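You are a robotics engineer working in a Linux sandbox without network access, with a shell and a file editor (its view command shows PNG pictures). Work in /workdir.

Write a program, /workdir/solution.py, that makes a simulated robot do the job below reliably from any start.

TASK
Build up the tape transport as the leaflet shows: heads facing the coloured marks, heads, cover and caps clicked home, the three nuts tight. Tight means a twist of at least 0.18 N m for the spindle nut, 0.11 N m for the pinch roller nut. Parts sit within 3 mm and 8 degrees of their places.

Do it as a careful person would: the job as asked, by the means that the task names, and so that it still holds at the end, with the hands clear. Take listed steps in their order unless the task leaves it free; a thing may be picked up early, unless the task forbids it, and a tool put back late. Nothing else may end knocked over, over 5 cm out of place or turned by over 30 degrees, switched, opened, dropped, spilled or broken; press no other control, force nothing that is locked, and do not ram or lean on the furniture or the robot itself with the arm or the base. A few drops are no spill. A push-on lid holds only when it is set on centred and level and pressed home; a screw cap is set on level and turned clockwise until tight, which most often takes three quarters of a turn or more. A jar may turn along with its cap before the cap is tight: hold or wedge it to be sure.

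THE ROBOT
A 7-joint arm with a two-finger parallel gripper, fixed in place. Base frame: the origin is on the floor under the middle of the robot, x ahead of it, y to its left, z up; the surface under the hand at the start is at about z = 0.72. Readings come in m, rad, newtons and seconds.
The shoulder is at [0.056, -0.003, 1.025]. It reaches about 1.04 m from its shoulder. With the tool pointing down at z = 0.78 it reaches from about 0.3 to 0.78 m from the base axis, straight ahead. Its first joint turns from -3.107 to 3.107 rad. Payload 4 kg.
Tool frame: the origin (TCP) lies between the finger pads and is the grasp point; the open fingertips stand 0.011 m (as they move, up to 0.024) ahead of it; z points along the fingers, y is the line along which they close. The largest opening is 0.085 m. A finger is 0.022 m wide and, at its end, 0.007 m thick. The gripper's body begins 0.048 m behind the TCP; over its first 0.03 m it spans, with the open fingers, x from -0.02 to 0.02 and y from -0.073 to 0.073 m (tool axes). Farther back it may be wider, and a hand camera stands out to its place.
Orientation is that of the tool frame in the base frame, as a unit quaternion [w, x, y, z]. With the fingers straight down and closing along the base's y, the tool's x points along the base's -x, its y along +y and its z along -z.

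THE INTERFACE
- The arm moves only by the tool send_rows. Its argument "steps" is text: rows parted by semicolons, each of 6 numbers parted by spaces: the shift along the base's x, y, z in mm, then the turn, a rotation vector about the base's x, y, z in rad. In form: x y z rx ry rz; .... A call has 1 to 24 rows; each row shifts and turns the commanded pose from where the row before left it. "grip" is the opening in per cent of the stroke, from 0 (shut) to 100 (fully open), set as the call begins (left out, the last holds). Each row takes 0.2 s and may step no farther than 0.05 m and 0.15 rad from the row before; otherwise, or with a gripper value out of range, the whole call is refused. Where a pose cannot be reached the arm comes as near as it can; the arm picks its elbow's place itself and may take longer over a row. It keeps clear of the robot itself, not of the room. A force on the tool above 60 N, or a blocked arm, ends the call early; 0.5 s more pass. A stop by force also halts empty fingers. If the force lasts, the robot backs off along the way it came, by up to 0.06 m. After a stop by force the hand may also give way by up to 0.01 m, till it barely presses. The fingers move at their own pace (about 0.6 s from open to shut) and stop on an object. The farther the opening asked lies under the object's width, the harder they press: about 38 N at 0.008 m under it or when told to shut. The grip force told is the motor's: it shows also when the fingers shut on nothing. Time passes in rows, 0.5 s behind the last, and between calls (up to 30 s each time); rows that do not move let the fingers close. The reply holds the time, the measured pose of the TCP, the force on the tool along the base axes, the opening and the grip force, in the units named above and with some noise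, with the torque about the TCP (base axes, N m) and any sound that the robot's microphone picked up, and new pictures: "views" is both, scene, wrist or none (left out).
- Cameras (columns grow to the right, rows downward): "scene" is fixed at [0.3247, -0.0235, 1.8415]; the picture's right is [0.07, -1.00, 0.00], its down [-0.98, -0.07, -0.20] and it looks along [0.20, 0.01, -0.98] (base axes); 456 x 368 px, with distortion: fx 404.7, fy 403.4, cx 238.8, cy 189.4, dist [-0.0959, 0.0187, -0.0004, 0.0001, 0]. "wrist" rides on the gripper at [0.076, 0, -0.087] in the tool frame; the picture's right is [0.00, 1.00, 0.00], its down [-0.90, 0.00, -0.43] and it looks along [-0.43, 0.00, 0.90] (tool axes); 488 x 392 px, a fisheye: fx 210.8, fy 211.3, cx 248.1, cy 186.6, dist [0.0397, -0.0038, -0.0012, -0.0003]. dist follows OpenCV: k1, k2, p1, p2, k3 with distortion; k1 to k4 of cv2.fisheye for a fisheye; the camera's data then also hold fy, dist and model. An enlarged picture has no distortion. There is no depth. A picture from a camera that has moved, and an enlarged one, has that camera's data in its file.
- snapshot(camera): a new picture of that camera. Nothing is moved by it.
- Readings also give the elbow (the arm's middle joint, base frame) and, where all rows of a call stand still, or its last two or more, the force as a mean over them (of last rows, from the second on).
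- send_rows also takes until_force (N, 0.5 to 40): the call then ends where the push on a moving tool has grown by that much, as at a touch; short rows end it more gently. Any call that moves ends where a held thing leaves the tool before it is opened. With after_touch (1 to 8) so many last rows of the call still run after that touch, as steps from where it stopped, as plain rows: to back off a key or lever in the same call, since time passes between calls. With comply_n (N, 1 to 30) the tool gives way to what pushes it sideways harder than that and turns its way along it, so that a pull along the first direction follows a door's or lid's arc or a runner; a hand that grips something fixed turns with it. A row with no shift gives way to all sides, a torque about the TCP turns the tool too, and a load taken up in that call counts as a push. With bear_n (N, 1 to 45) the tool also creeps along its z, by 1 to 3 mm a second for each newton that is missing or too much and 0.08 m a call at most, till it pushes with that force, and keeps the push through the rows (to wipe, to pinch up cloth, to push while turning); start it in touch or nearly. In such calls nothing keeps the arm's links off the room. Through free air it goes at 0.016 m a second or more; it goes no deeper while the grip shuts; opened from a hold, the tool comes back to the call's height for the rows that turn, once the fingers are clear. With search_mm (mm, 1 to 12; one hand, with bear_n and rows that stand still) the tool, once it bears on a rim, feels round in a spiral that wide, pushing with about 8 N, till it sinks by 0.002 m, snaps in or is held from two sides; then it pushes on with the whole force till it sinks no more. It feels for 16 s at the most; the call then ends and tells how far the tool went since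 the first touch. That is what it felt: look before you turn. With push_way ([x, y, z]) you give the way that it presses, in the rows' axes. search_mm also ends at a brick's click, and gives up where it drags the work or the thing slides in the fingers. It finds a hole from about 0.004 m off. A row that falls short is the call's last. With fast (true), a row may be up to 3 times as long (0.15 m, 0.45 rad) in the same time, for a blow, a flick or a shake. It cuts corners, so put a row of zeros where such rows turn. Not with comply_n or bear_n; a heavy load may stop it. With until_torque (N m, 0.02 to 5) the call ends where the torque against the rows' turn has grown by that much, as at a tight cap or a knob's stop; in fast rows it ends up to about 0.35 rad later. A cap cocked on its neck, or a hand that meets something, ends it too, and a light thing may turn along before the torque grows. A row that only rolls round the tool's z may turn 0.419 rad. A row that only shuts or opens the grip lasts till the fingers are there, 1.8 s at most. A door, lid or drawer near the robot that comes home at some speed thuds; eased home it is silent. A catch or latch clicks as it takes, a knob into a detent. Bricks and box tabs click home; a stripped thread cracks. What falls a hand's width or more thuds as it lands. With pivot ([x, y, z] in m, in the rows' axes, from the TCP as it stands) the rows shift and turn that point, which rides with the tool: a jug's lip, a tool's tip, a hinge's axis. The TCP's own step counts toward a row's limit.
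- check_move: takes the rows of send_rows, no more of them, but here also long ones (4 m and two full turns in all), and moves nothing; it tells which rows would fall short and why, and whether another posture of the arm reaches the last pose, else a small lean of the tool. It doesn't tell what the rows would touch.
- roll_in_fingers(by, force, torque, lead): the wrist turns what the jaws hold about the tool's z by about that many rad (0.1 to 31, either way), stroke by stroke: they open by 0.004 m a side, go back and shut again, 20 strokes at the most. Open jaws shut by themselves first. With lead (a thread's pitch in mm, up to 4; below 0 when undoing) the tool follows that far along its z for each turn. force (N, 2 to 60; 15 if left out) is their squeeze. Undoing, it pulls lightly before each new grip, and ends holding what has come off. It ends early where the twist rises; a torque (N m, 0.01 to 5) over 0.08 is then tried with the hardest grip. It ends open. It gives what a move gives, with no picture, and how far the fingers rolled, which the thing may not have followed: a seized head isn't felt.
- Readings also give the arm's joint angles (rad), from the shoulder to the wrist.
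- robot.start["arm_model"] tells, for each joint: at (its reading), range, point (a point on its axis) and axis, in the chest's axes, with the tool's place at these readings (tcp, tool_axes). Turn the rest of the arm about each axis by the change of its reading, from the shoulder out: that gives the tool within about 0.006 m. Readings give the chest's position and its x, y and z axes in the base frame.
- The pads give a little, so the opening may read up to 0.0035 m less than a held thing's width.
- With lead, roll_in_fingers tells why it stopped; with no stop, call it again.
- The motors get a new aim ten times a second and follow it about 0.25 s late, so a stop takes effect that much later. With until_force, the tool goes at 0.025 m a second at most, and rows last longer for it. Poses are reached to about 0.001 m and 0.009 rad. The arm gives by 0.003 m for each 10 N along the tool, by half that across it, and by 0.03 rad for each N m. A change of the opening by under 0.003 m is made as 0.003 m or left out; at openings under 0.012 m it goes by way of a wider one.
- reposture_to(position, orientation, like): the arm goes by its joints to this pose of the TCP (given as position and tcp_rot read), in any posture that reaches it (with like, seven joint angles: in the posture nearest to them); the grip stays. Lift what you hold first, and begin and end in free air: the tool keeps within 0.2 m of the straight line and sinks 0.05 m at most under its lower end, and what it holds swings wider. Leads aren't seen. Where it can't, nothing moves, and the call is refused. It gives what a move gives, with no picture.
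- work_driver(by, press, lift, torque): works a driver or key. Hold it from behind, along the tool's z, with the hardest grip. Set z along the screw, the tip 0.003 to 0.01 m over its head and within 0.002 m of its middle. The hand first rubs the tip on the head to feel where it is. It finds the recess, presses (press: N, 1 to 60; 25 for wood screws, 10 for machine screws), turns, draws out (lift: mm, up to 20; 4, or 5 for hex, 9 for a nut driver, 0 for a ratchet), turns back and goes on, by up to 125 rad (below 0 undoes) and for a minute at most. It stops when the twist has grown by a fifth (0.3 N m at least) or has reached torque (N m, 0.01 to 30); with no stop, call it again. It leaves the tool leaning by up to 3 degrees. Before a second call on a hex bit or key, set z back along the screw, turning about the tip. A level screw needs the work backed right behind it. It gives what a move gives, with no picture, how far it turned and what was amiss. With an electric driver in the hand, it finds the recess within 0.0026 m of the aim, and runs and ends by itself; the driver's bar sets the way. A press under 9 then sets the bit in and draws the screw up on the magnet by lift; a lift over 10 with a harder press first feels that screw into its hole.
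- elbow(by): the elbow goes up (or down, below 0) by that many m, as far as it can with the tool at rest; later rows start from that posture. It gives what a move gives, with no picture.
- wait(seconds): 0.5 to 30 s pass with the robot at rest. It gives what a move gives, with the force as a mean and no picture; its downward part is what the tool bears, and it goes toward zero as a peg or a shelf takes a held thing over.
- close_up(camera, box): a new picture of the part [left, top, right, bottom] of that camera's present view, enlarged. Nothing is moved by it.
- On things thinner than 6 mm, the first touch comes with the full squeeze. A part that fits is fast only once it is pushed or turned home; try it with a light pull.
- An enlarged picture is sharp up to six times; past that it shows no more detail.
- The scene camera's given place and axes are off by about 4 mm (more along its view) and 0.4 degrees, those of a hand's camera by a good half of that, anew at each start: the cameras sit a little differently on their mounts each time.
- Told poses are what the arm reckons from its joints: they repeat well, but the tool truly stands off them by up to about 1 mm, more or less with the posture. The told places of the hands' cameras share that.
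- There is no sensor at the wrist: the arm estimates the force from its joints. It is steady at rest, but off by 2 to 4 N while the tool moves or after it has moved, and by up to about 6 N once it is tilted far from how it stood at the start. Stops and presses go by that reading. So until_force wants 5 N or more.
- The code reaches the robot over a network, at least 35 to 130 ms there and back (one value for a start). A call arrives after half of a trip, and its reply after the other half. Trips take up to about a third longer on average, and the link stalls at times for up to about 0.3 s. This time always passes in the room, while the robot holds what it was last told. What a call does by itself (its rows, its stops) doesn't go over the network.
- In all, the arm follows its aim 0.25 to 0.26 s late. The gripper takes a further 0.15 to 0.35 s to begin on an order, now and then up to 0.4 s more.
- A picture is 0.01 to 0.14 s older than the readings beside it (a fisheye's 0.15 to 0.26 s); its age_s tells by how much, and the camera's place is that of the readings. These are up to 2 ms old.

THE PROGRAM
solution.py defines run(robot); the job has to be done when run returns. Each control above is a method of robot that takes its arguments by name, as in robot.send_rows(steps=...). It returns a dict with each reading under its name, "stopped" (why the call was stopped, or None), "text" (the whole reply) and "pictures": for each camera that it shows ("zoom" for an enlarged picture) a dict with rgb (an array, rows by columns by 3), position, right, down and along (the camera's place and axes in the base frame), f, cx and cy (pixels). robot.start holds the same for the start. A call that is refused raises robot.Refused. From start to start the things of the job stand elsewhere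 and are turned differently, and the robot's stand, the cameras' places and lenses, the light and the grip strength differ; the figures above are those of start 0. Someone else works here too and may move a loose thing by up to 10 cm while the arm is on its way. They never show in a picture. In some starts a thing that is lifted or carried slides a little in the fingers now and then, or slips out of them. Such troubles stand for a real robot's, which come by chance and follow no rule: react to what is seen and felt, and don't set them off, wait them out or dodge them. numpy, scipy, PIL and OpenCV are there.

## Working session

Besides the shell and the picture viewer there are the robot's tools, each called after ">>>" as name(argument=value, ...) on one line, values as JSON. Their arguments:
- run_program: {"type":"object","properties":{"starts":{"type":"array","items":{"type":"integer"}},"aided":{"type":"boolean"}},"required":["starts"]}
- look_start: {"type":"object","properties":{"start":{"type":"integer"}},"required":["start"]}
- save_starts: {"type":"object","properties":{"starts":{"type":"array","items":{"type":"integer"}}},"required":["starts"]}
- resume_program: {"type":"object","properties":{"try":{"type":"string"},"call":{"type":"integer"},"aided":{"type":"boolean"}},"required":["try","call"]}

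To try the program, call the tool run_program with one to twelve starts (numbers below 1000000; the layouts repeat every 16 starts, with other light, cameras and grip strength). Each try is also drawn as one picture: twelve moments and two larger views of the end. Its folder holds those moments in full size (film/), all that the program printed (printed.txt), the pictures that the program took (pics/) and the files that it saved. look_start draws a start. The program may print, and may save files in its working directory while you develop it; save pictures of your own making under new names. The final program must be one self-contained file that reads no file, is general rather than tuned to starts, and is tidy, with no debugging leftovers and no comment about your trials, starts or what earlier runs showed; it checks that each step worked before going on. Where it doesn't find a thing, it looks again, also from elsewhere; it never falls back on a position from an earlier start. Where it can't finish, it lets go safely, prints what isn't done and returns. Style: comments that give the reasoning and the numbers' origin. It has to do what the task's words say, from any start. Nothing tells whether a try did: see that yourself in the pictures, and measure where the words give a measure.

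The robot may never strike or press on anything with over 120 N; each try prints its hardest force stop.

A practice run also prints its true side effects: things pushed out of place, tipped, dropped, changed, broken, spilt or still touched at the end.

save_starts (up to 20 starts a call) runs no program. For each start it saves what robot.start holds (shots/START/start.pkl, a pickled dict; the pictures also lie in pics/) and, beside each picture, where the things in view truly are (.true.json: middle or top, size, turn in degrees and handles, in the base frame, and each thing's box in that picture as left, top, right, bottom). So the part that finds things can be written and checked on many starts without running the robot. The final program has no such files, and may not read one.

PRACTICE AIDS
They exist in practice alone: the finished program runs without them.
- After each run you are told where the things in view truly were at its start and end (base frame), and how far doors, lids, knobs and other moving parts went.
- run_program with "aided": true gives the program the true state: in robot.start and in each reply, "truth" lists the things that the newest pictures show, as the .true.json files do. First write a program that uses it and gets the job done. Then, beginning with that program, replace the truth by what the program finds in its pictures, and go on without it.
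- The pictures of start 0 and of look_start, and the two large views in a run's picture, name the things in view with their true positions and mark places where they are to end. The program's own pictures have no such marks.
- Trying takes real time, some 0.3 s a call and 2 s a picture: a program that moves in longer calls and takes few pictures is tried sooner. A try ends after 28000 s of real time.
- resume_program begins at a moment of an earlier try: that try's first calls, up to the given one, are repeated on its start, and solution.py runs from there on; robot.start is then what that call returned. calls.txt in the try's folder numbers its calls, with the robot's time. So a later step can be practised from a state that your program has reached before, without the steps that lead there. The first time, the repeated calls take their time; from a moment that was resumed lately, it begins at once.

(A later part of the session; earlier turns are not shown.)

>>> run_program(starts=[312,313,314,315,424,425,426,427,5118,5119,5120,5123])

```text
start 312: the program ran to its end; ended at 1473 s after 528 calls; force stops 0; side effects: none; picture: runs/038_start312/film.png
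truly, at the start (base frame, m): reel table middle [0.604, 0.425, 0.739], turned 58.0 degrees; guide roller middle [0.603, -0.17, 0.74], turned -90.0 degrees; reel table middle [0.456, 0.436, 0.735], turned -140.0 degrees; guide roller middle [0.596, -0.279, 0.74], turned 10.0 degrees; pinch roller middle [0.693, -0.337, 0.74], turned -127.0 degrees; erase head middle [0.643, -0.162, 0.741], turned -162.0 degrees; record head middle [0.748, -0.293, 0.741], turned -82.0 degrees; play head middle [0.714, -0.025, 0.741], turned -128.0 degrees; head cover middle [0.709, 0.379, 0.746], turned -78.0 degrees; spindle nut middle [0.401, 0.248, 0.727], turned 14.0 degrees; roller cap middle [0.396, -0.168, 0.726], turned -160.0 degrees; spindle nut middle [0.586, 0.25, 0.738], turned 175.0 degrees; roller cap middle [0.528, -0.281, 0.738], turned -34.0 degrees; pinch roller nut middle [0.444, -0.26, 0.732], turned -160.0 degrees; tape transport middle [0.573, 0.04, 0.767], turned -90.0 degrees; brown work board middle [0.613, 0.04, 0.731], turned -90.0 degrees
truly, at the end (base frame, m): reel table middle [0.625, 0.122, 0.784], turned 10.0 degrees; guide roller middle [0.537, -0.086, 0.784], turned -63.0 degrees; reel table middle [0.625, -0.042, 0.784], turned 130.0 degrees; guide roller middle [0.523, 0.164, 0.784], turned 54.0 degrees; pinch roller middle [0.499, -0.03, 0.784], turned -24.0 degrees; head cover middle [0.517, 0.062, 0.795], turned -90.0 degrees; spindle nut middle [0.625, -0.042, 0.798], turned -35.0 degrees; roller cap middle [0.537, -0.086, 0.798], turned -176.0 degrees; spindle nut middle [0.625, 0.122, 0.798], turned 134.0 degrees; roller cap middle [0.523, 0.164, 0.798], turned 11.0 degrees; pinch roller nut middle [0.499, -0.03, 0.799], turned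 143.0 degrees; tape transport middle [0.573, 0.04, 0.767], turned -90.0 degrees; brown work board middle [0.613, 0.04, 0.731], turned -90.0 degrees; tape transport leaflet middle [0.886, 0.04, 0.853], turned -90.0 degrees; red synthesiser plug middle [0.491, -0.364, 0.727], turned -90.0 degrees
The tape transport is built up.

start 313: the program ran to its end; ended at 1374 s after 494 calls; force stops 0; side effects: none; picture: runs/038_start313/film.png
truly, at the start (base frame, m): reel table middle [0.613, 0.368, 0.74], turned -90.0 degrees; guide roller middle [0.599, -0.202, 0.74], turned 15.0 degrees; reel table middle [0.58, 0.515, 0.74], turned 116.0 degrees; guide roller middle [0.733, -0.143, 0.74], turned 164.0 degrees; pinch roller middle [0.759, -0.202, 0.74], turned -14.0 degrees; erase head middle [0.758, -0.054, 0.741], turned -107.0 degrees; record head middle [0.715, -0.227, 0.741], turned -102.0 degrees; play head middle [0.734, -0.002, 0.741], turned -50.0 degrees; head cover middle [0.708, 0.472, 0.746], turned 55.0 degrees; spindle nut middle [0.462, 0.388, 0.738], turned -112.0 degrees; roller cap middle [0.481, -0.063, 0.738], turned 142.0 degrees; spindle nut middle [0.486, 0.46, 0.738], turned 32.0 degrees; roller cap middle [0.491, -0.128, 0.738], turned 22.0 degrees; pinch roller nut middle [0.548, -0.14, 0.738], turned 102.0 degrees; tape transport middle [0.573, 0.14, 0.767], turned -90.0 degrees; brown work board middle [0.613, 0.14, 0.731], turned -90.0 degrees
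truly, at the end (base frame, m): reel table middle [0.625, 0.058, 0.784], turned -116.0 degrees; guide roller middle [0.523, 0.264, 0.784], turned 86.0 degrees; reel table middle [0.625, 0.222, 0.784], turned 118.0 degrees; guide roller middle [0.537, 0.014, 0.784], turned 175.0 degrees; pinch roller middle [0.499, 0.07, 0.784], turned 39.0 degrees; head cover middle [0.517, 0.162, 0.795], turned -90.0 degrees; spindle nut middle [0.625, 0.058, 0.798], turned 179.0 degrees; roller cap middle [0.537, 0.014, 0.798], turned -179.0 degrees; spindle nut middle [0.625, 0.222, 0.798], turned -11.0 degrees; roller cap middle [0.523, 0.264, 0.798], turned 73.0 degrees; pinch roller nut middle [0.499, 0.07, 0.799], turned 125.0 degrees; tape transport middle [0.573, 0.14, 0.767], turned -90.0 degrees; brown work board middle [0.613, 0.14, 0.731], turned -90.0 degrees; tape transport leaflet middle [0.886, 0.14, 0.853], turned -90.0 degrees; red synthesiser plug middle [0.491, -0.264, 0.727], turned -90.0 degrees
The tape transport is built up.

start 314: the program ran to its end; ended at 1494 s after 546 calls; force stops 0; side effects: none; picture: runs/038_start314/film.png
truly, at the start (base frame, m): reel table middle [0.613, 0.468, 0.74], turned -90.0 degrees; guide roller middle [0.667, -0.153, 0.732], turned -146.0 degrees; reel table middle [0.606, 0.631, 0.736], turned -39.0 degrees; guide roller middle [0.796, -0.111, 0.732], turned -93.0 degrees; pinch roller middle [0.552, -0.148, 0.738], turned -100.0 degrees; erase head middle [0.717, 0.217, 0.741], turned -12.0 degrees; record head middle [0.625, -0.096, 0.741], turned -147.0 degrees; play head middle [0.74, 0.056, 0.741], turned -47.0 degrees; head cover middle [0.718, 0.491, 0.746], turned -87.0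 degrees; spindle nut middle [0.445, 0.461, 0.734], turned -78.0 degrees; roller cap middle [0.47, -0.034, 0.738], turned -75.0 degrees; spindle nut middle [0.49, 0.578, 0.738], turned -173.0 degrees; roller cap middle [0.44, -0.106, 0.726], turned -113.0 degrees; pinch roller nut middle [0.524, 0.004, 0.738], turned 55.0 degrees; red synthesiser plug middle [0.491, -0.164, 0.727], turned -90.0 degrees; red synthesiser plug middle [0.491, -0.206, 0.727], turned -90.0 degrees
truly, at the end (base frame, m): reel table middle [0.625, 0.158, 0.784], turned -114.0 degrees; guide roller middle [0.523, 0.364, 0.784], turned -22.0 degrees; reel table middle [0.625, 0.321, 0.784], turned 24.0 degrees; guide roller middle [0.537, 0.114, 0.784], turned -175.0 degrees; pinch roller middle [0.499, 0.169, 0.784], turned 18.0 degrees; head cover middle [0.517, 0.262, 0.795], turned -90.0 degrees; spindle nut middle [0.625, 0.158, 0.798], turned 107.0 degrees; roller cap middle [0.523, 0.364, 0.798], turned -37.0 degrees; spindle nut middle [0.625, 0.322, 0.798], turned 152.0 degrees; roller cap middle [0.537, 0.114, 0.798], turned -98.0 degrees; pinch roller nut middle [0.499, 0.17, 0.799], turned 72.0 degrees; tape transport middle [0.573, 0.24, 0.767], turned -90.0 degrees; brown work board middle [0.613, 0.24, 0.731], turned -90.0 degrees; tape transport leaflet middle [0.886, 0.24, 0.853], turned -90.0 degrees
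The tape transport is built up.

start 315: the program ran to its end; ended at 1427 s after 509 calls; force stops 0; side effects: none; picture: runs/038_start315/film.png
truly, at the start (base frame, m): reel table middle [0.613, 0.268, 0.74], turned -90.0 degrees; guide roller middle [0.497, -0.353, 0.736], turned 167.0 degrees; reel table middle [0.594, 0.436, 0.736], turned 175.0 degrees; guide roller middle [0.443, -0.332, 0.734], turned 133.0 degrees; pinch roller middle [0.591, -0.304, 0.74], turned 125.0 degrees; erase head middle [0.621, -0.185, 0.741], turned 72.0 degrees; record head middle [0.732, -0.307, 0.741], turned -70.0 degrees; play head middle [0.74, -0.175, 0.741], turned -20.0 degrees; head cover middle [0.717, 0.327, 0.746], turned 106.0 degrees; spindle nut middle [0.441, 0.279, 0.733], turned 11.0 degrees; roller cap middle [0.476, -0.177, 0.738], turned -118.0 degrees; spindle nut middle [0.554, 0.352, 0.738], turned 153.0 degrees; roller cap middle [0.424, -0.255, 0.726], turned 180.0 degrees; pinch roller nut middle [0.554, -0.18, 0.738], turned -1.0 degrees; red synthesiser plug middle [0.494, -0.366, 0.727], turned -89.0 degrees; red synthesiser plug middle [0.494, -0.407, 0.727], turned -89.0 degrees
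truly, at the end (base frame, m): reel table middle [0.625, 0.122, 0.784], turned -103.0 degrees; guide roller middle [0.523, 0.164, 0.784], turned 110.0 degrees; reel table middle [0.625, -0.041, 0.784], turned 85.0 degrees; guide roller middle [0.537, -0.086, 0.784], turned -49.0 degrees; pinch roller middle [0.499, -0.03, 0.784], turned -171.0 degrees; head cover middle [0.517, 0.062, 0.795], turned -90.0 degrees; spindle nut middle [0.625, -0.042, 0.798], turned -58.0 degrees; roller cap middle [0.537, -0.086, 0.798], turned -107.0 degrees; spindle nut middle [0.625, 0.122, 0.798], turned 112.0 degrees; roller cap middle [0.523, 0.164, 0.798], turned -143.0 degrees; pinch roller nut middle [0.499, -0.03, 0.799], turned -2.0 degrees; tape transport middle [0.573, 0.04, 0.767], turned -90.0 degrees; brown work board middle [0.613, 0.04, 0.731], turned -90.0 degrees; tape transport leaflet middle [0.886, 0.04, 0.853], turned -90.0 degrees; red synthesiser plug middle [0.494, -0.365, 0.727], turned -89.0 degrees
the spindle nut isn't where it was; trying again
The tape transport is built up.

start 424: the program ran to its end; ended at 1485 s after 543 calls; force stops 0; side effects: none; picture: runs/038_start424/film.png
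truly, at the start (base frame, m): reel table middle [0.604, 0.425, 0.739], turned 58.0 degrees; guide roller middle [0.603, -0.17, 0.74], turned -90.0 degrees; reel table middle [0.456, 0.436, 0.735], turned -140.0 degrees; guide roller middle [0.596, -0.279, 0.74], turned 10.0 degrees; pinch roller middle [0.693, -0.337, 0.74], turned -127.0 degrees; erase head middle [0.643, -0.162, 0.741], turned -162.0 degrees; record head middle [0.748, -0.293, 0.741], turned -82.0 degrees; play head middle [0.714, -0.025, 0.741], turned -128.0 degrees; head cover middle [0.709, 0.379, 0.746], turned -78.0 degrees; spindle nut middle [0.401, 0.248, 0.727], turned 14.0 degrees; roller cap middle [0.396, -0.168, 0.726], turned -160.0 degrees; spindle nut middle [0.586, 0.25, 0.738], turned 175.0 degrees; roller cap middle [0.528, -0.281, 0.738], turned -34.0 degrees; pinch roller nut middle [0.444, -0.26, 0.732], turned -160.0 degrees; tape transport middle [0.573, 0.04, 0.767], turned -90.0 degrees; brown work board middle [0.613, 0.04, 0.731], turned -90.0 degrees
truly, at the end (base frame, m): reel table middle [0.625, 0.121, 0.784], turned 13.0 degrees; guide roller middle [0.537, -0.086, 0.784], turned -64.0 degrees; reel table middle [0.625, -0.042, 0.784], turned 120.0 degrees; guide roller middle [0.523, 0.164, 0.784], turned 53.0 degrees; pinch roller middle [0.499, -0.03, 0.784], turned -24.0 degrees; head cover middle [0.517, 0.062, 0.795], turned -90.0 degrees; spindle nut middle [0.625, 0.122, 0.798], turned -24.0 degrees; roller cap middle [0.537, -0.086, 0.798], turned 164.0 degrees; spindle nut middle [0.625, -0.042, 0.798], turned 119.0 degrees; roller cap middle [0.523, 0.164, 0.798], turned 11.0 degrees; pinch roller nut middle [0.499, -0.03, 0.799], turned 143.0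 degrees; tape transport middle [0.573, 0.04, 0.767], turned -90.0 degrees; brown work board middle [0.613, 0.04, 0.731], turned -90.0 degrees; tape transport leaflet middle [0.886, 0.04, 0.853], turned -90.0 degrees; red synthesiser plug middle [0.491, -0.364, 0.727], turned -90.0 degrees
The tape transport is built up.

start 425: the program ran to its end; ended at 1421 s after 521 calls; force stops 0; side effects: none; picture: runs/038_start425/film.png
truly, at the start (base frame, m): reel table middle [0.613, 0.368, 0.74], turned -90.0 degrees; guide roller middle [0.599, -0.202, 0.74], turned 15.0 degrees; reel table middle [0.58, 0.515, 0.74], turned 116.0 degrees; guide roller middle [0.733, -0.143, 0.74], turned 164.0 degrees; pinch roller middle [0.759, -0.202, 0.74], turned -14.0 degrees; erase head middle [0.758, -0.054, 0.741], turned -107.0 degrees; record head middle [0.715, -0.227, 0.741], turned -102.0 degrees; play head middle [0.734, -0.003, 0.741], turned -50.0 degrees; head cover middle [0.708, 0.472, 0.746], turned 55.0 degrees; spindle nut middle [0.462, 0.388, 0.738], turned -112.0 degrees; roller cap middle [0.481, -0.063, 0.738], turned 142.0 degrees; spindle nut middle [0.486, 0.46, 0.738], turned 32.0 degrees; roller cap middle [0.491, -0.128, 0.738], turned 22.0 degrees; pinch roller nut middle [0.548, -0.14, 0.738], turned 102.0 degrees; tape transport middle [0.573, 0.14, 0.767], turned -90.0 degrees; brown work board middle [0.613, 0.14, 0.731], turned -90.0 degrees
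truly, at the end (base frame, m): reel table middle [0.625, 0.222, 0.784], turned -102.0 degrees; guide roller middle [0.523, 0.264, 0.784], turned 72.0 degrees; reel table middle [0.625, 0.058, 0.784], turned 109.0 degrees; guide roller middle [0.537, 0.014, 0.784], turned 175.0 degrees; pinch roller middle [0.499, 0.071, 0.784], turned 28.0 degrees; head cover middle [0.517, 0.162, 0.795], turned -90.0 degrees; spindle nut middle [0.625, 0.058, 0.798], turned -178.0 degrees; roller cap middle [0.537, 0.014, 0.798], turned -179.0 degrees; spindle nut middle [0.625, 0.222, 0.798], turned -8.0 degrees; roller cap middle [0.523, 0.264, 0.798], turned 74.0 degrees; pinch roller nut middle [0.499, 0.07, 0.799], turned 129.0 degrees; tape transport middle [0.573, 0.14, 0.767], turned -90.0 degrees; brown work board middle [0.613, 0.14, 0.731], turned -90.0 degrees; tape transport leaflet middle [0.886, 0.14, 0.853], turned -90.0 degrees; red synthesiser plug middle [0.491, -0.264, 0.727], turned -90.0 degrees
the hand didn't arrive (stopped in row 5: the held thing left the tool; the commanded pose is now the measured one); trying again
The tape transport is built up.

start 426: the program ran to its end; ended at 1616 s after 590 calls; force stops 0; side effects: none; picture: runs/038_start426/film.png
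truly, at the start (base frame, m): reel table middle [0.613, 0.468, 0.74], turned -90.0 degrees; guide roller middle [0.667, -0.153, 0.732], turned -146.0 degrees; reel table middle [0.606, 0.631, 0.736], turned -39.0 degrees; guide roller middle [0.796, -0.111, 0.732], turned -93.0 degrees; pinch roller middle [0.552, -0.148, 0.738], turned -100.0 degrees; erase head middle [0.717, 0.217, 0.741], turned -12.0 degrees; record head middle [0.625, -0.096, 0.741], turned -147.0 degrees; play head middle [0.74, 0.056, 0.741], turned -47.0 degrees; head cover middle [0.718, 0.491, 0.746], turned -87.0 degrees; spindle nut middle [0.445, 0.461, 0.734], turned -78.0 degrees; roller cap middle [0.47, -0.034, 0.738], turned -75.0 degrees; spindle nut middle [0.49, 0.578, 0.738], turned -173.0 degrees; roller cap middle [0.44, -0.106, 0.726], turned -113.0 degrees; pinch roller nut middle [0.524, 0.004, 0.738], turned 55.0 degrees; tape transport middle [0.573, 0.24, 0.767], turned -90.0 degrees; brown work board middle [0.613, 0.24, 0.731], turned -90.0 degrees
truly, at the end (base frame, m): reel table middle [0.626, 0.158, 0.784], turned -113.0 degrees; guide roller middle [0.523, 0.364, 0.784], turned 157.0 degrees; reel table middle [0.625, 0.322, 0.784], turned 23.0 degrees; guide roller middle [0.538, 0.114, 0.784], turned -169.0 degrees; pinch roller middle [0.499, 0.17, 0.784], turned 20.0 degrees; head cover middle [0.517, 0.262, 0.795], turned -90.0 degrees; spindle nut middle [0.625, 0.158, 0.798], turned 102.0 degrees; roller cap middle [0.523, 0.364, 0.798], turned -37.0 degrees; spindle nut middle [0.625, 0.322, 0.798], turned 128.0 degrees; roller cap middle [0.537, 0.114, 0.798], turned -86.0 degrees; pinch roller nut middle [0.499, 0.17, 0.799], turned 75.0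 degrees; tape transport middle [0.573, 0.24, 0.767], turned -90.0 degrees; brown work board middle [0.613, 0.24, 0.731], turned -90.0 degrees; tape transport leaflet middle [0.886, 0.24, 0.853], turned -90.0 degrees
the roller cap isn't where it was; trying again
The tape transport is built up.

start 427: the program ran to its end; ended at 1615 s after 593 calls; force stops 0; side effects: none; picture: runs/038_start427/film.png
truly, at the start (base frame, m): reel table middle [0.613, 0.268, 0.74], turned -90.0 degrees; guide roller middle [0.497, -0.353, 0.736], turned 167.0 degrees; reel table middle [0.594, 0.436, 0.736], turned 175.0 degrees; guide roller middle [0.443, -0.332, 0.734], turned 133.0 degrees; pinch roller middle [0.591, -0.304, 0.74], turned 125.0 degrees; erase head middle [0.621, -0.185, 0.741], turned 72.0 degrees; record head middle [0.732, -0.307, 0.741], turned -70.0 degrees; play head middle [0.74, -0.175, 0.741], turned -20.0 degrees; head cover middle [0.717, 0.327, 0.746], turned 106.0 degrees; spindle nut middle [0.441, 0.279, 0.733], turned 11.0 degrees; roller cap middle [0.476, -0.177, 0.738], turned -118.0 degrees; spindle nut middle [0.554, 0.352, 0.738], turned 153.0 degrees; roller cap middle [0.424, -0.255, 0.726], turned 180.0 degrees; pinch roller nut middle [0.554, -0.18, 0.738], turned -1.0 degrees; tape transport middle [0.573, 0.04, 0.767], turned -90.0 degrees; brown work board middle [0.613, 0.04, 0.731], turned -90.0 degrees
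truly, at the end (base frame, m): reel table middle [0.625, 0.122, 0.784], turned -103.0 degrees; guide roller middle [0.537, -0.086, 0.784], turned 65.0 degrees; reel table middle [0.625, -0.042, 0.784], turned 78.0 degrees; guide roller middle [0.523, 0.164, 0.784], turned -12.0 degrees; pinch roller middle [0.499, -0.03, 0.784], turned -166.0 degrees; head cover middle [0.517, 0.062, 0.795], turned -90.0 degrees; spindle nut middle [0.625, -0.042, 0.798], turned -39.0 degrees; roller cap middle [0.537, -0.086, 0.798], turned -107.0 degrees; spindle nut middle [0.625, 0.122, 0.798], turned 113.0 degrees; roller cap middle [0.523, 0.164, 0.798], turned -142.0 degrees; pinch roller nut middle [0.499, -0.03, 0.799], turned 14.0 degrees; tape transport middle [0.573, 0.04, 0.767], turned -90.0 degrees; brown work board middle [0.613, 0.04, 0.731], turned -90.0 degrees; tape transport leaflet middle [0.886, 0.04, 0.853], turned -90.0 degrees; red synthesiser plug middle [0.494, -0.365, 0.727], turned -89.0 degrees
the hand didn't arrive (stopped in row 15: the held thing left the tool; the commanded pose is now the measured one); trying again
the hand didn't arrive (stopped in row 6: the held thing left the tool; the commanded pose is now the measured one); trying again
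the reel table didn't come up; trying again
The tape transport is built up.

start 5118: the program ran to its end; ended at 1415 s after 502 calls; force stops 0; side effects: none; picture: runs/038_start5118/film.png
truly, at the start (base frame, m): reel table middle [0.613, 0.468, 0.74], turned -90.0 degrees; guide roller middle [0.599, -0.15, 0.734], turned -60.0 degrees; reel table middle [0.626, 0.596, 0.74], turned 115.0 degrees; guide roller middle [0.541, -0.15, 0.734], turned -27.0 degrees; pinch roller middle [0.655, -0.153, 0.735], turned -125.0 degrees; erase head middle [0.75, -0.009, 0.741], turned -140.0 degrees; record head middle [0.748, -0.089, 0.741], turned -103.0 degrees; play head middle [0.659, -0.006, 0.741], turned 7.0 degrees; head cover middle [0.714, 0.487, 0.746], turned 136.0 degrees; spindle nut middle [0.547, 0.498, 0.738], turned -39.0 degrees; roller cap middle [0.481, -0.114, 0.738], turned -6.0 degrees; spindle nut middle [0.56, 0.559, 0.738], turned -89.0 degrees; roller cap middle [0.462, 0.042, 0.738], turned 87.0 degrees; pinch roller nut middle [0.56, 0.028, 0.738], turned -77.0 degrees; tape transport middle [0.573, 0.24, 0.767], turned -90.0 degrees; brown work board middle [0.613, 0.24, 0.731], turned -90.0 degrees
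truly, at the end (base frame, m): reel table middle [0.626, 0.157, 0.784], turned -113.0 degrees; guide roller middle [0.537, 0.113, 0.784], turned -113.0 degrees; reel table middle [0.626, 0.322, 0.784], turned 89.0 degrees; guide roller middle [0.524, 0.364, 0.784], turned 111.0 degrees; pinch roller middle [0.499, 0.169, 0.784], turned -75.0 degrees; head cover middle [0.517, 0.262, 0.795], turned -90.0 degrees; spindle nut middle [0.625, 0.322, 0.798], turned -72.0 degrees; roller cap middle [0.523, 0.364, 0.798], turned 43.0 degrees; spindle nut middle [0.625, 0.158, 0.798], turned -139.0 degrees; roller cap middle [0.537, 0.114, 0.798], turned 64.0 degrees; pinch roller nut middle [0.499, 0.17, 0.799], turned -53.0 degrees; tape transport middle [0.573, 0.24, 0.767], turned -90.0 degrees; brown work board middle [0.613, 0.24, 0.731], turned -90.0 degrees; tape transport leaflet middle [0.886, 0.24, 0.853], turned -90.0 degrees; red synthesiser plug middle [0.491, -0.164, 0.727], turned -90.0 degrees
The tape transport is built up.

start 5119: the program ran to its end; ended at 1500 s after 539 calls; force stops 0; side effects: none; picture: runs/038_start5119/film.png
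truly, at the start (base frame, m): reel table middle [0.663, 0.368, 0.74], turned -90.0 degrees; guide roller middle [0.646, -0.117, 0.74], turned -93.0 degrees; reel table middle [0.648, 0.471, 0.74], turned 46.0 degrees; guide roller middle [0.668, -0.206, 0.74], turned -135.0 degrees; pinch roller middle [0.786, -0.147, 0.74], turned -59.0 degrees; erase head middle [0.711, -0.051, 0.741], turned -24.0 degrees; record head middle [0.557, -0.249, 0.736], turned -90.0 degrees; play head middle [0.768, -0.044, 0.741], turned 97.0 degrees; head cover middle [0.839, 0.434, 0.743], turned 8.0 degrees; spindle nut middle [0.515, 0.384, 0.738], turned -134.0 degrees; roller cap middle [0.489, -0.18, 0.726], turned 58.0 degrees; spindle nut middle [0.492, 0.493, 0.733], turned -131.0 degrees; roller cap middle [0.507, -0.102, 0.738], turned -58.0 degrees; pinch roller nut middle [0.608, -0.184, 0.738], turned -53.0 degrees; red synthesiser plug middle [0.541, -0.266, 0.727], turned -90.0 degrees; red synthesiser plug middle [0.541, -0.306, 0.727], turned -90.0 degrees
truly, at the end (base frame, m): reel table middle [0.675, 0.058, 0.784], turned -78.0 degrees; guide roller middle [0.587, 0.014, 0.784], turned -81.0 degrees; reel table middle [0.676, 0.222, 0.784], turned 28.0 degrees; guide roller middle [0.573, 0.264, 0.784], turned -93.0 degrees; pinch roller middle [0.549, 0.07, 0.784], turned -10.0 degrees; head cover middle [0.567, 0.162, 0.795], turned -90.0 degrees; spindle nut middle [0.675, 0.058, 0.798], turned 174.0 degrees; roller cap middle [0.587, 0.014, 0.798], turned 60.0 degrees; spindle nut middle [0.675, 0.222, 0.798], turned -98.0 degrees; roller cap middle [0.573, 0.264, 0.798], turned -12.0 degrees; pinch roller nut middle [0.549, 0.07, 0.799], turned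 -28.0 degrees; tape transport middle [0.623, 0.14, 0.767], turned -90.0 degrees; brown work board middle [0.663, 0.14, 0.731], turned -90.0 degrees; tape transport leaflet middle [0.936, 0.14, 0.853], turned -90.0 degrees; red synthesiser plug middle [0.541, -0.265, 0.727], turned -90.0 degrees
the hand didn't arrive (stopped in row 5: the held thing left the tool; the commanded pose is now the measured one); trying again
The tape transport is built up.

start 5120: the program ran to its end; ended at 1384 s after 492 calls; force stops 0; side effects: none; picture: runs/038_start5120/film.png
truly, at the start (base frame, m): reel table middle [0.648, 0.327, 0.74], turned 32.0 degrees; guide roller middle [0.678, -0.303, 0.74], turned -179.0 degrees; reel table middle [0.596, 0.435, 0.736], turned -166.0 degrees; guide roller middle [0.816, -0.245, 0.74], turned -68.0 degrees; pinch roller middle [0.646, -0.252, 0.74], turned -8.0 degrees; erase head middle [0.67, -0.162, 0.741], turned -79.0 degrees; record head middle [0.498, -0.351, 0.729], turned -98.0 degrees; play head middle [0.809, -0.046, 0.741], turned -101.0 degrees; head cover middle [0.742, 0.408, 0.745], turned -109.0 degrees; spindle nut middle [0.543, 0.248, 0.738], turned 127.0 degrees; roller cap middle [0.505, -0.151, 0.738], turned 51.0 degrees; spindle nut middle [0.422, 0.38, 0.727], turned -29.0 degrees; roller cap middle [0.43, -0.213, 0.726], turned 91.0 degrees; pinch roller nut middle [0.53, -0.311, 0.738], turned 88.0 degrees; tape transport middle [0.623, 0.04, 0.767], turned -90.0 degrees; brown work board middle [0.663, 0.04, 0.731], turned -90.0 degrees
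truly, at the end (base frame, m): reel table middle [0.676, 0.122, 0.784], turned 16.0 degrees; guide roller middle [0.574, 0.164, 0.784], turned -149.0 degrees; reel table middle [0.676, -0.042, 0.784], turned 103.0 degrees; guide roller middle [0.588, -0.086, 0.784], turned -68.0 degrees; pinch roller middle [0.549, -0.03, 0.784], turned 51.0 degrees; head cover middle [0.567, 0.062, 0.795], turned -90.0 degrees; spindle nut middle [0.675, -0.042, 0.798], turned 61.0 degrees; roller cap middle [0.587, -0.086, 0.798], turned 10.0 degrees; spindle nut middle [0.675, 0.122, 0.798], turned -77.0 degrees; roller cap middle [0.573, 0.164, 0.798], turned 133.0 degrees; pinch roller nut middle [0.549, -0.03, 0.799], turned 121.0 degrees; tape transport middle [0.623, 0.04, 0.767], turned -90.0 degrees; brown work board middle [0.663, 0.04, 0.731], turned -90.0 degrees; tape transport leaflet middle [0.936, 0.04, 0.853], turned -90.0 degrees
The tape transport is built up.

start 5123: the program ran to its end; ended at 1663 s after 632 calls; force stops 0; side effects: none; picture: runs/038_start5123/film.png
truly, at the start (base frame, m): reel table middle [0.779, 0.307, 0.738], turned 118.0 degrees; guide roller middle [0.743, -0.331, 0.74], turned 38.0 degrees; reel table middle [0.594, 0.332, 0.74], turned -31.0 degrees; guide roller middle [0.685, -0.332, 0.74], turned -114.0 degrees; pinch roller middle [0.591, -0.231, 0.74], turned 88.0 degrees; erase head middle [0.752, 0.084, 0.741], turned -46.0 degrees; record head middle [0.687, -0.286, 0.749], turned -90.0 degrees; play head middle [0.609, -0.163, 0.741], turned 104.0 degrees; head cover middle [0.68, 0.417, 0.744], turned -88.0 degrees; spindle nut middle [0.345, 0.179, 0.727], turned 142.0 degrees;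 roller cap middle [0.495, -0.209, 0.738], turned 155.0 degrees; spindle nut middle [0.48, 0.373, 0.738], turned 127.0 degrees; roller cap middle [0.472, -0.292, 0.738], turned -50.0 degrees; pinch roller nut middle [0.438, -0.226, 0.727], turned -177.0 degrees; tape transport middle [0.573, 0.04, 0.767], turned -90.0 degrees
truly, at the end (base frame, m): reel table middle [0.625, -0.042, 0.784], turned -145.0 degrees; guide roller middle [0.537, -0.086, 0.784], turned 84.0 degrees; reel table middle [0.626, 0.121, 0.784], turned -49.0 degrees; guide roller middle [0.523, 0.163, 0.784], turned -21.0 degrees; pinch roller middle [0.499, -0.03, 0.784], turned 142.0 degrees; head cover middle [0.517, 0.062, 0.795], turned -90.0 degrees; spindle nut middle [0.625, -0.042, 0.798], turned 92.0 degrees; roller cap middle [0.523, 0.164, 0.798], turned -165.0 degrees; spindle nut middle [0.625, 0.122, 0.798], turned 84.0 degrees; roller cap middle [0.537, -0.086, 0.798], turned -27.0 degrees; pinch roller nut middle [0.499, -0.03, 0.799], turned 177.0 degrees; tape transport middle [0.573, 0.04, 0.767], turned -90.0 degrees; brown work board middle [0.613, 0.04, 0.731], turned -90.0 degrees; tape transport leaflet middle [0.886, 0.04, 0.853], turned -90.0 degrees; red synthesiser plug middle [0.491, -0.364, 0.727], turned -90.0 degrees
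the hand didn't arrive (stopped in row 6: the held thing left the tool; the commanded pose is now the measured one); trying again
The tape transport is built up.
```

```bash
cd /workdir/dev; timeout 560 python t_heads.py 038; cd ../runs; echo; grep -c "left the tool" 03[78]_*/printed.txt | grep -v ":0"; cat 03[78]_*/printed.txt | sed 's/row [0-9]*/row N/' | sort | uniq -c; cmp ../solution.py 038_start312/solution.py && echo unchanged
```

```text
start312 ['play  n185 0.30 0deg', 'recor n136 0.86 2deg', 'erase n89 0.85 1deg']
start313 ['play  n181 0.49 1deg', 'recor n138 0.85 1deg', 'erase n94 0.72 4deg']
start314 ['play  n190 0.60 1deg', 'recor n117 0.89 1deg', 'erase n88 0.85 1deg']
start315 ['play  n169 0.40 1deg', 'recor n141 0.90 1deg', 'erase n95 0.79 1deg']
start424 ['play  n215 0.68 2deg', 'recor n141 0.93 1deg', 'erase n215 0.65 2deg']
start425 ['play  n210 0.56 0deg', 'recor n140 0.86 1deg', 'erase n92 0.75 2deg']
start426 ['play  n164 0.49 2deg', 'recor n117 0.79 1deg', 'erase n87 0.84 1deg']
start427 ['play  n188 0.43 0deg', 'recor n179 0.41 2deg', 'erase n92 0.90 1deg']
tart5118 ['play  n167 0.26 1deg', 'recor n121 0.89 0deg', 'erase n74 0.83 1deg']
tart5119 ['play  n213 0.64 1deg', 'recor n136 0.89 1deg', 'erase n89 0.74 1deg']
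tart5120 ['play  n178 0.26 1deg', 'recor n133 0.89 0deg', 'erase n86 0.55 2deg']
tart5123 ['play  n250 0.51 1deg', 'recor n254 0.81 0deg', 'erase n91 0.70 0deg']

037_start300/printed.txt:1
037_start301/printed.txt:1
037_start304/printed.txt:3
037_start306/printed.txt:2
037_start307/printed.txt:1
037_start311/printed.txt:1
038_start425/printed.txt:1
038_start427/printed.txt:2
038_start5119/printed.txt:1
038_start5123/printed.txt:1
     24 The tape transport is built up.
      1 the erase head has shifted too far in the fingers; trying again
     14 the hand didn't arrive (stopped in row N: the held thing left the tool; the commanded pose is now the measured one); trying again
      1 the head cover isn't where it was; trying again
      1 the reel table didn't come up; trying again
      1 the roller cap isn't where it was; trying again
      1 the spindle nut isn't where it was; trying again
unchanged
```

View /workdir/v/a.png

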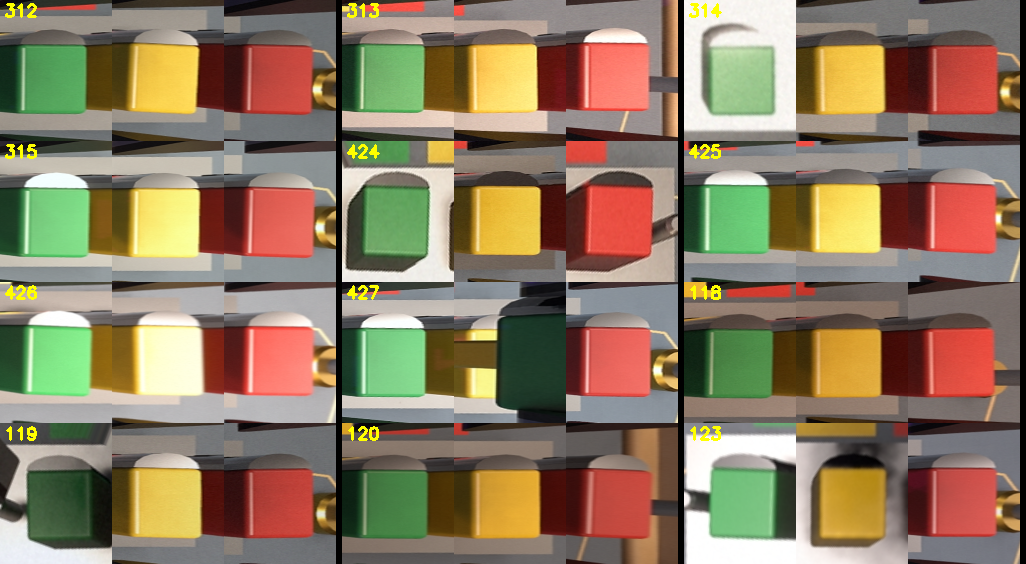

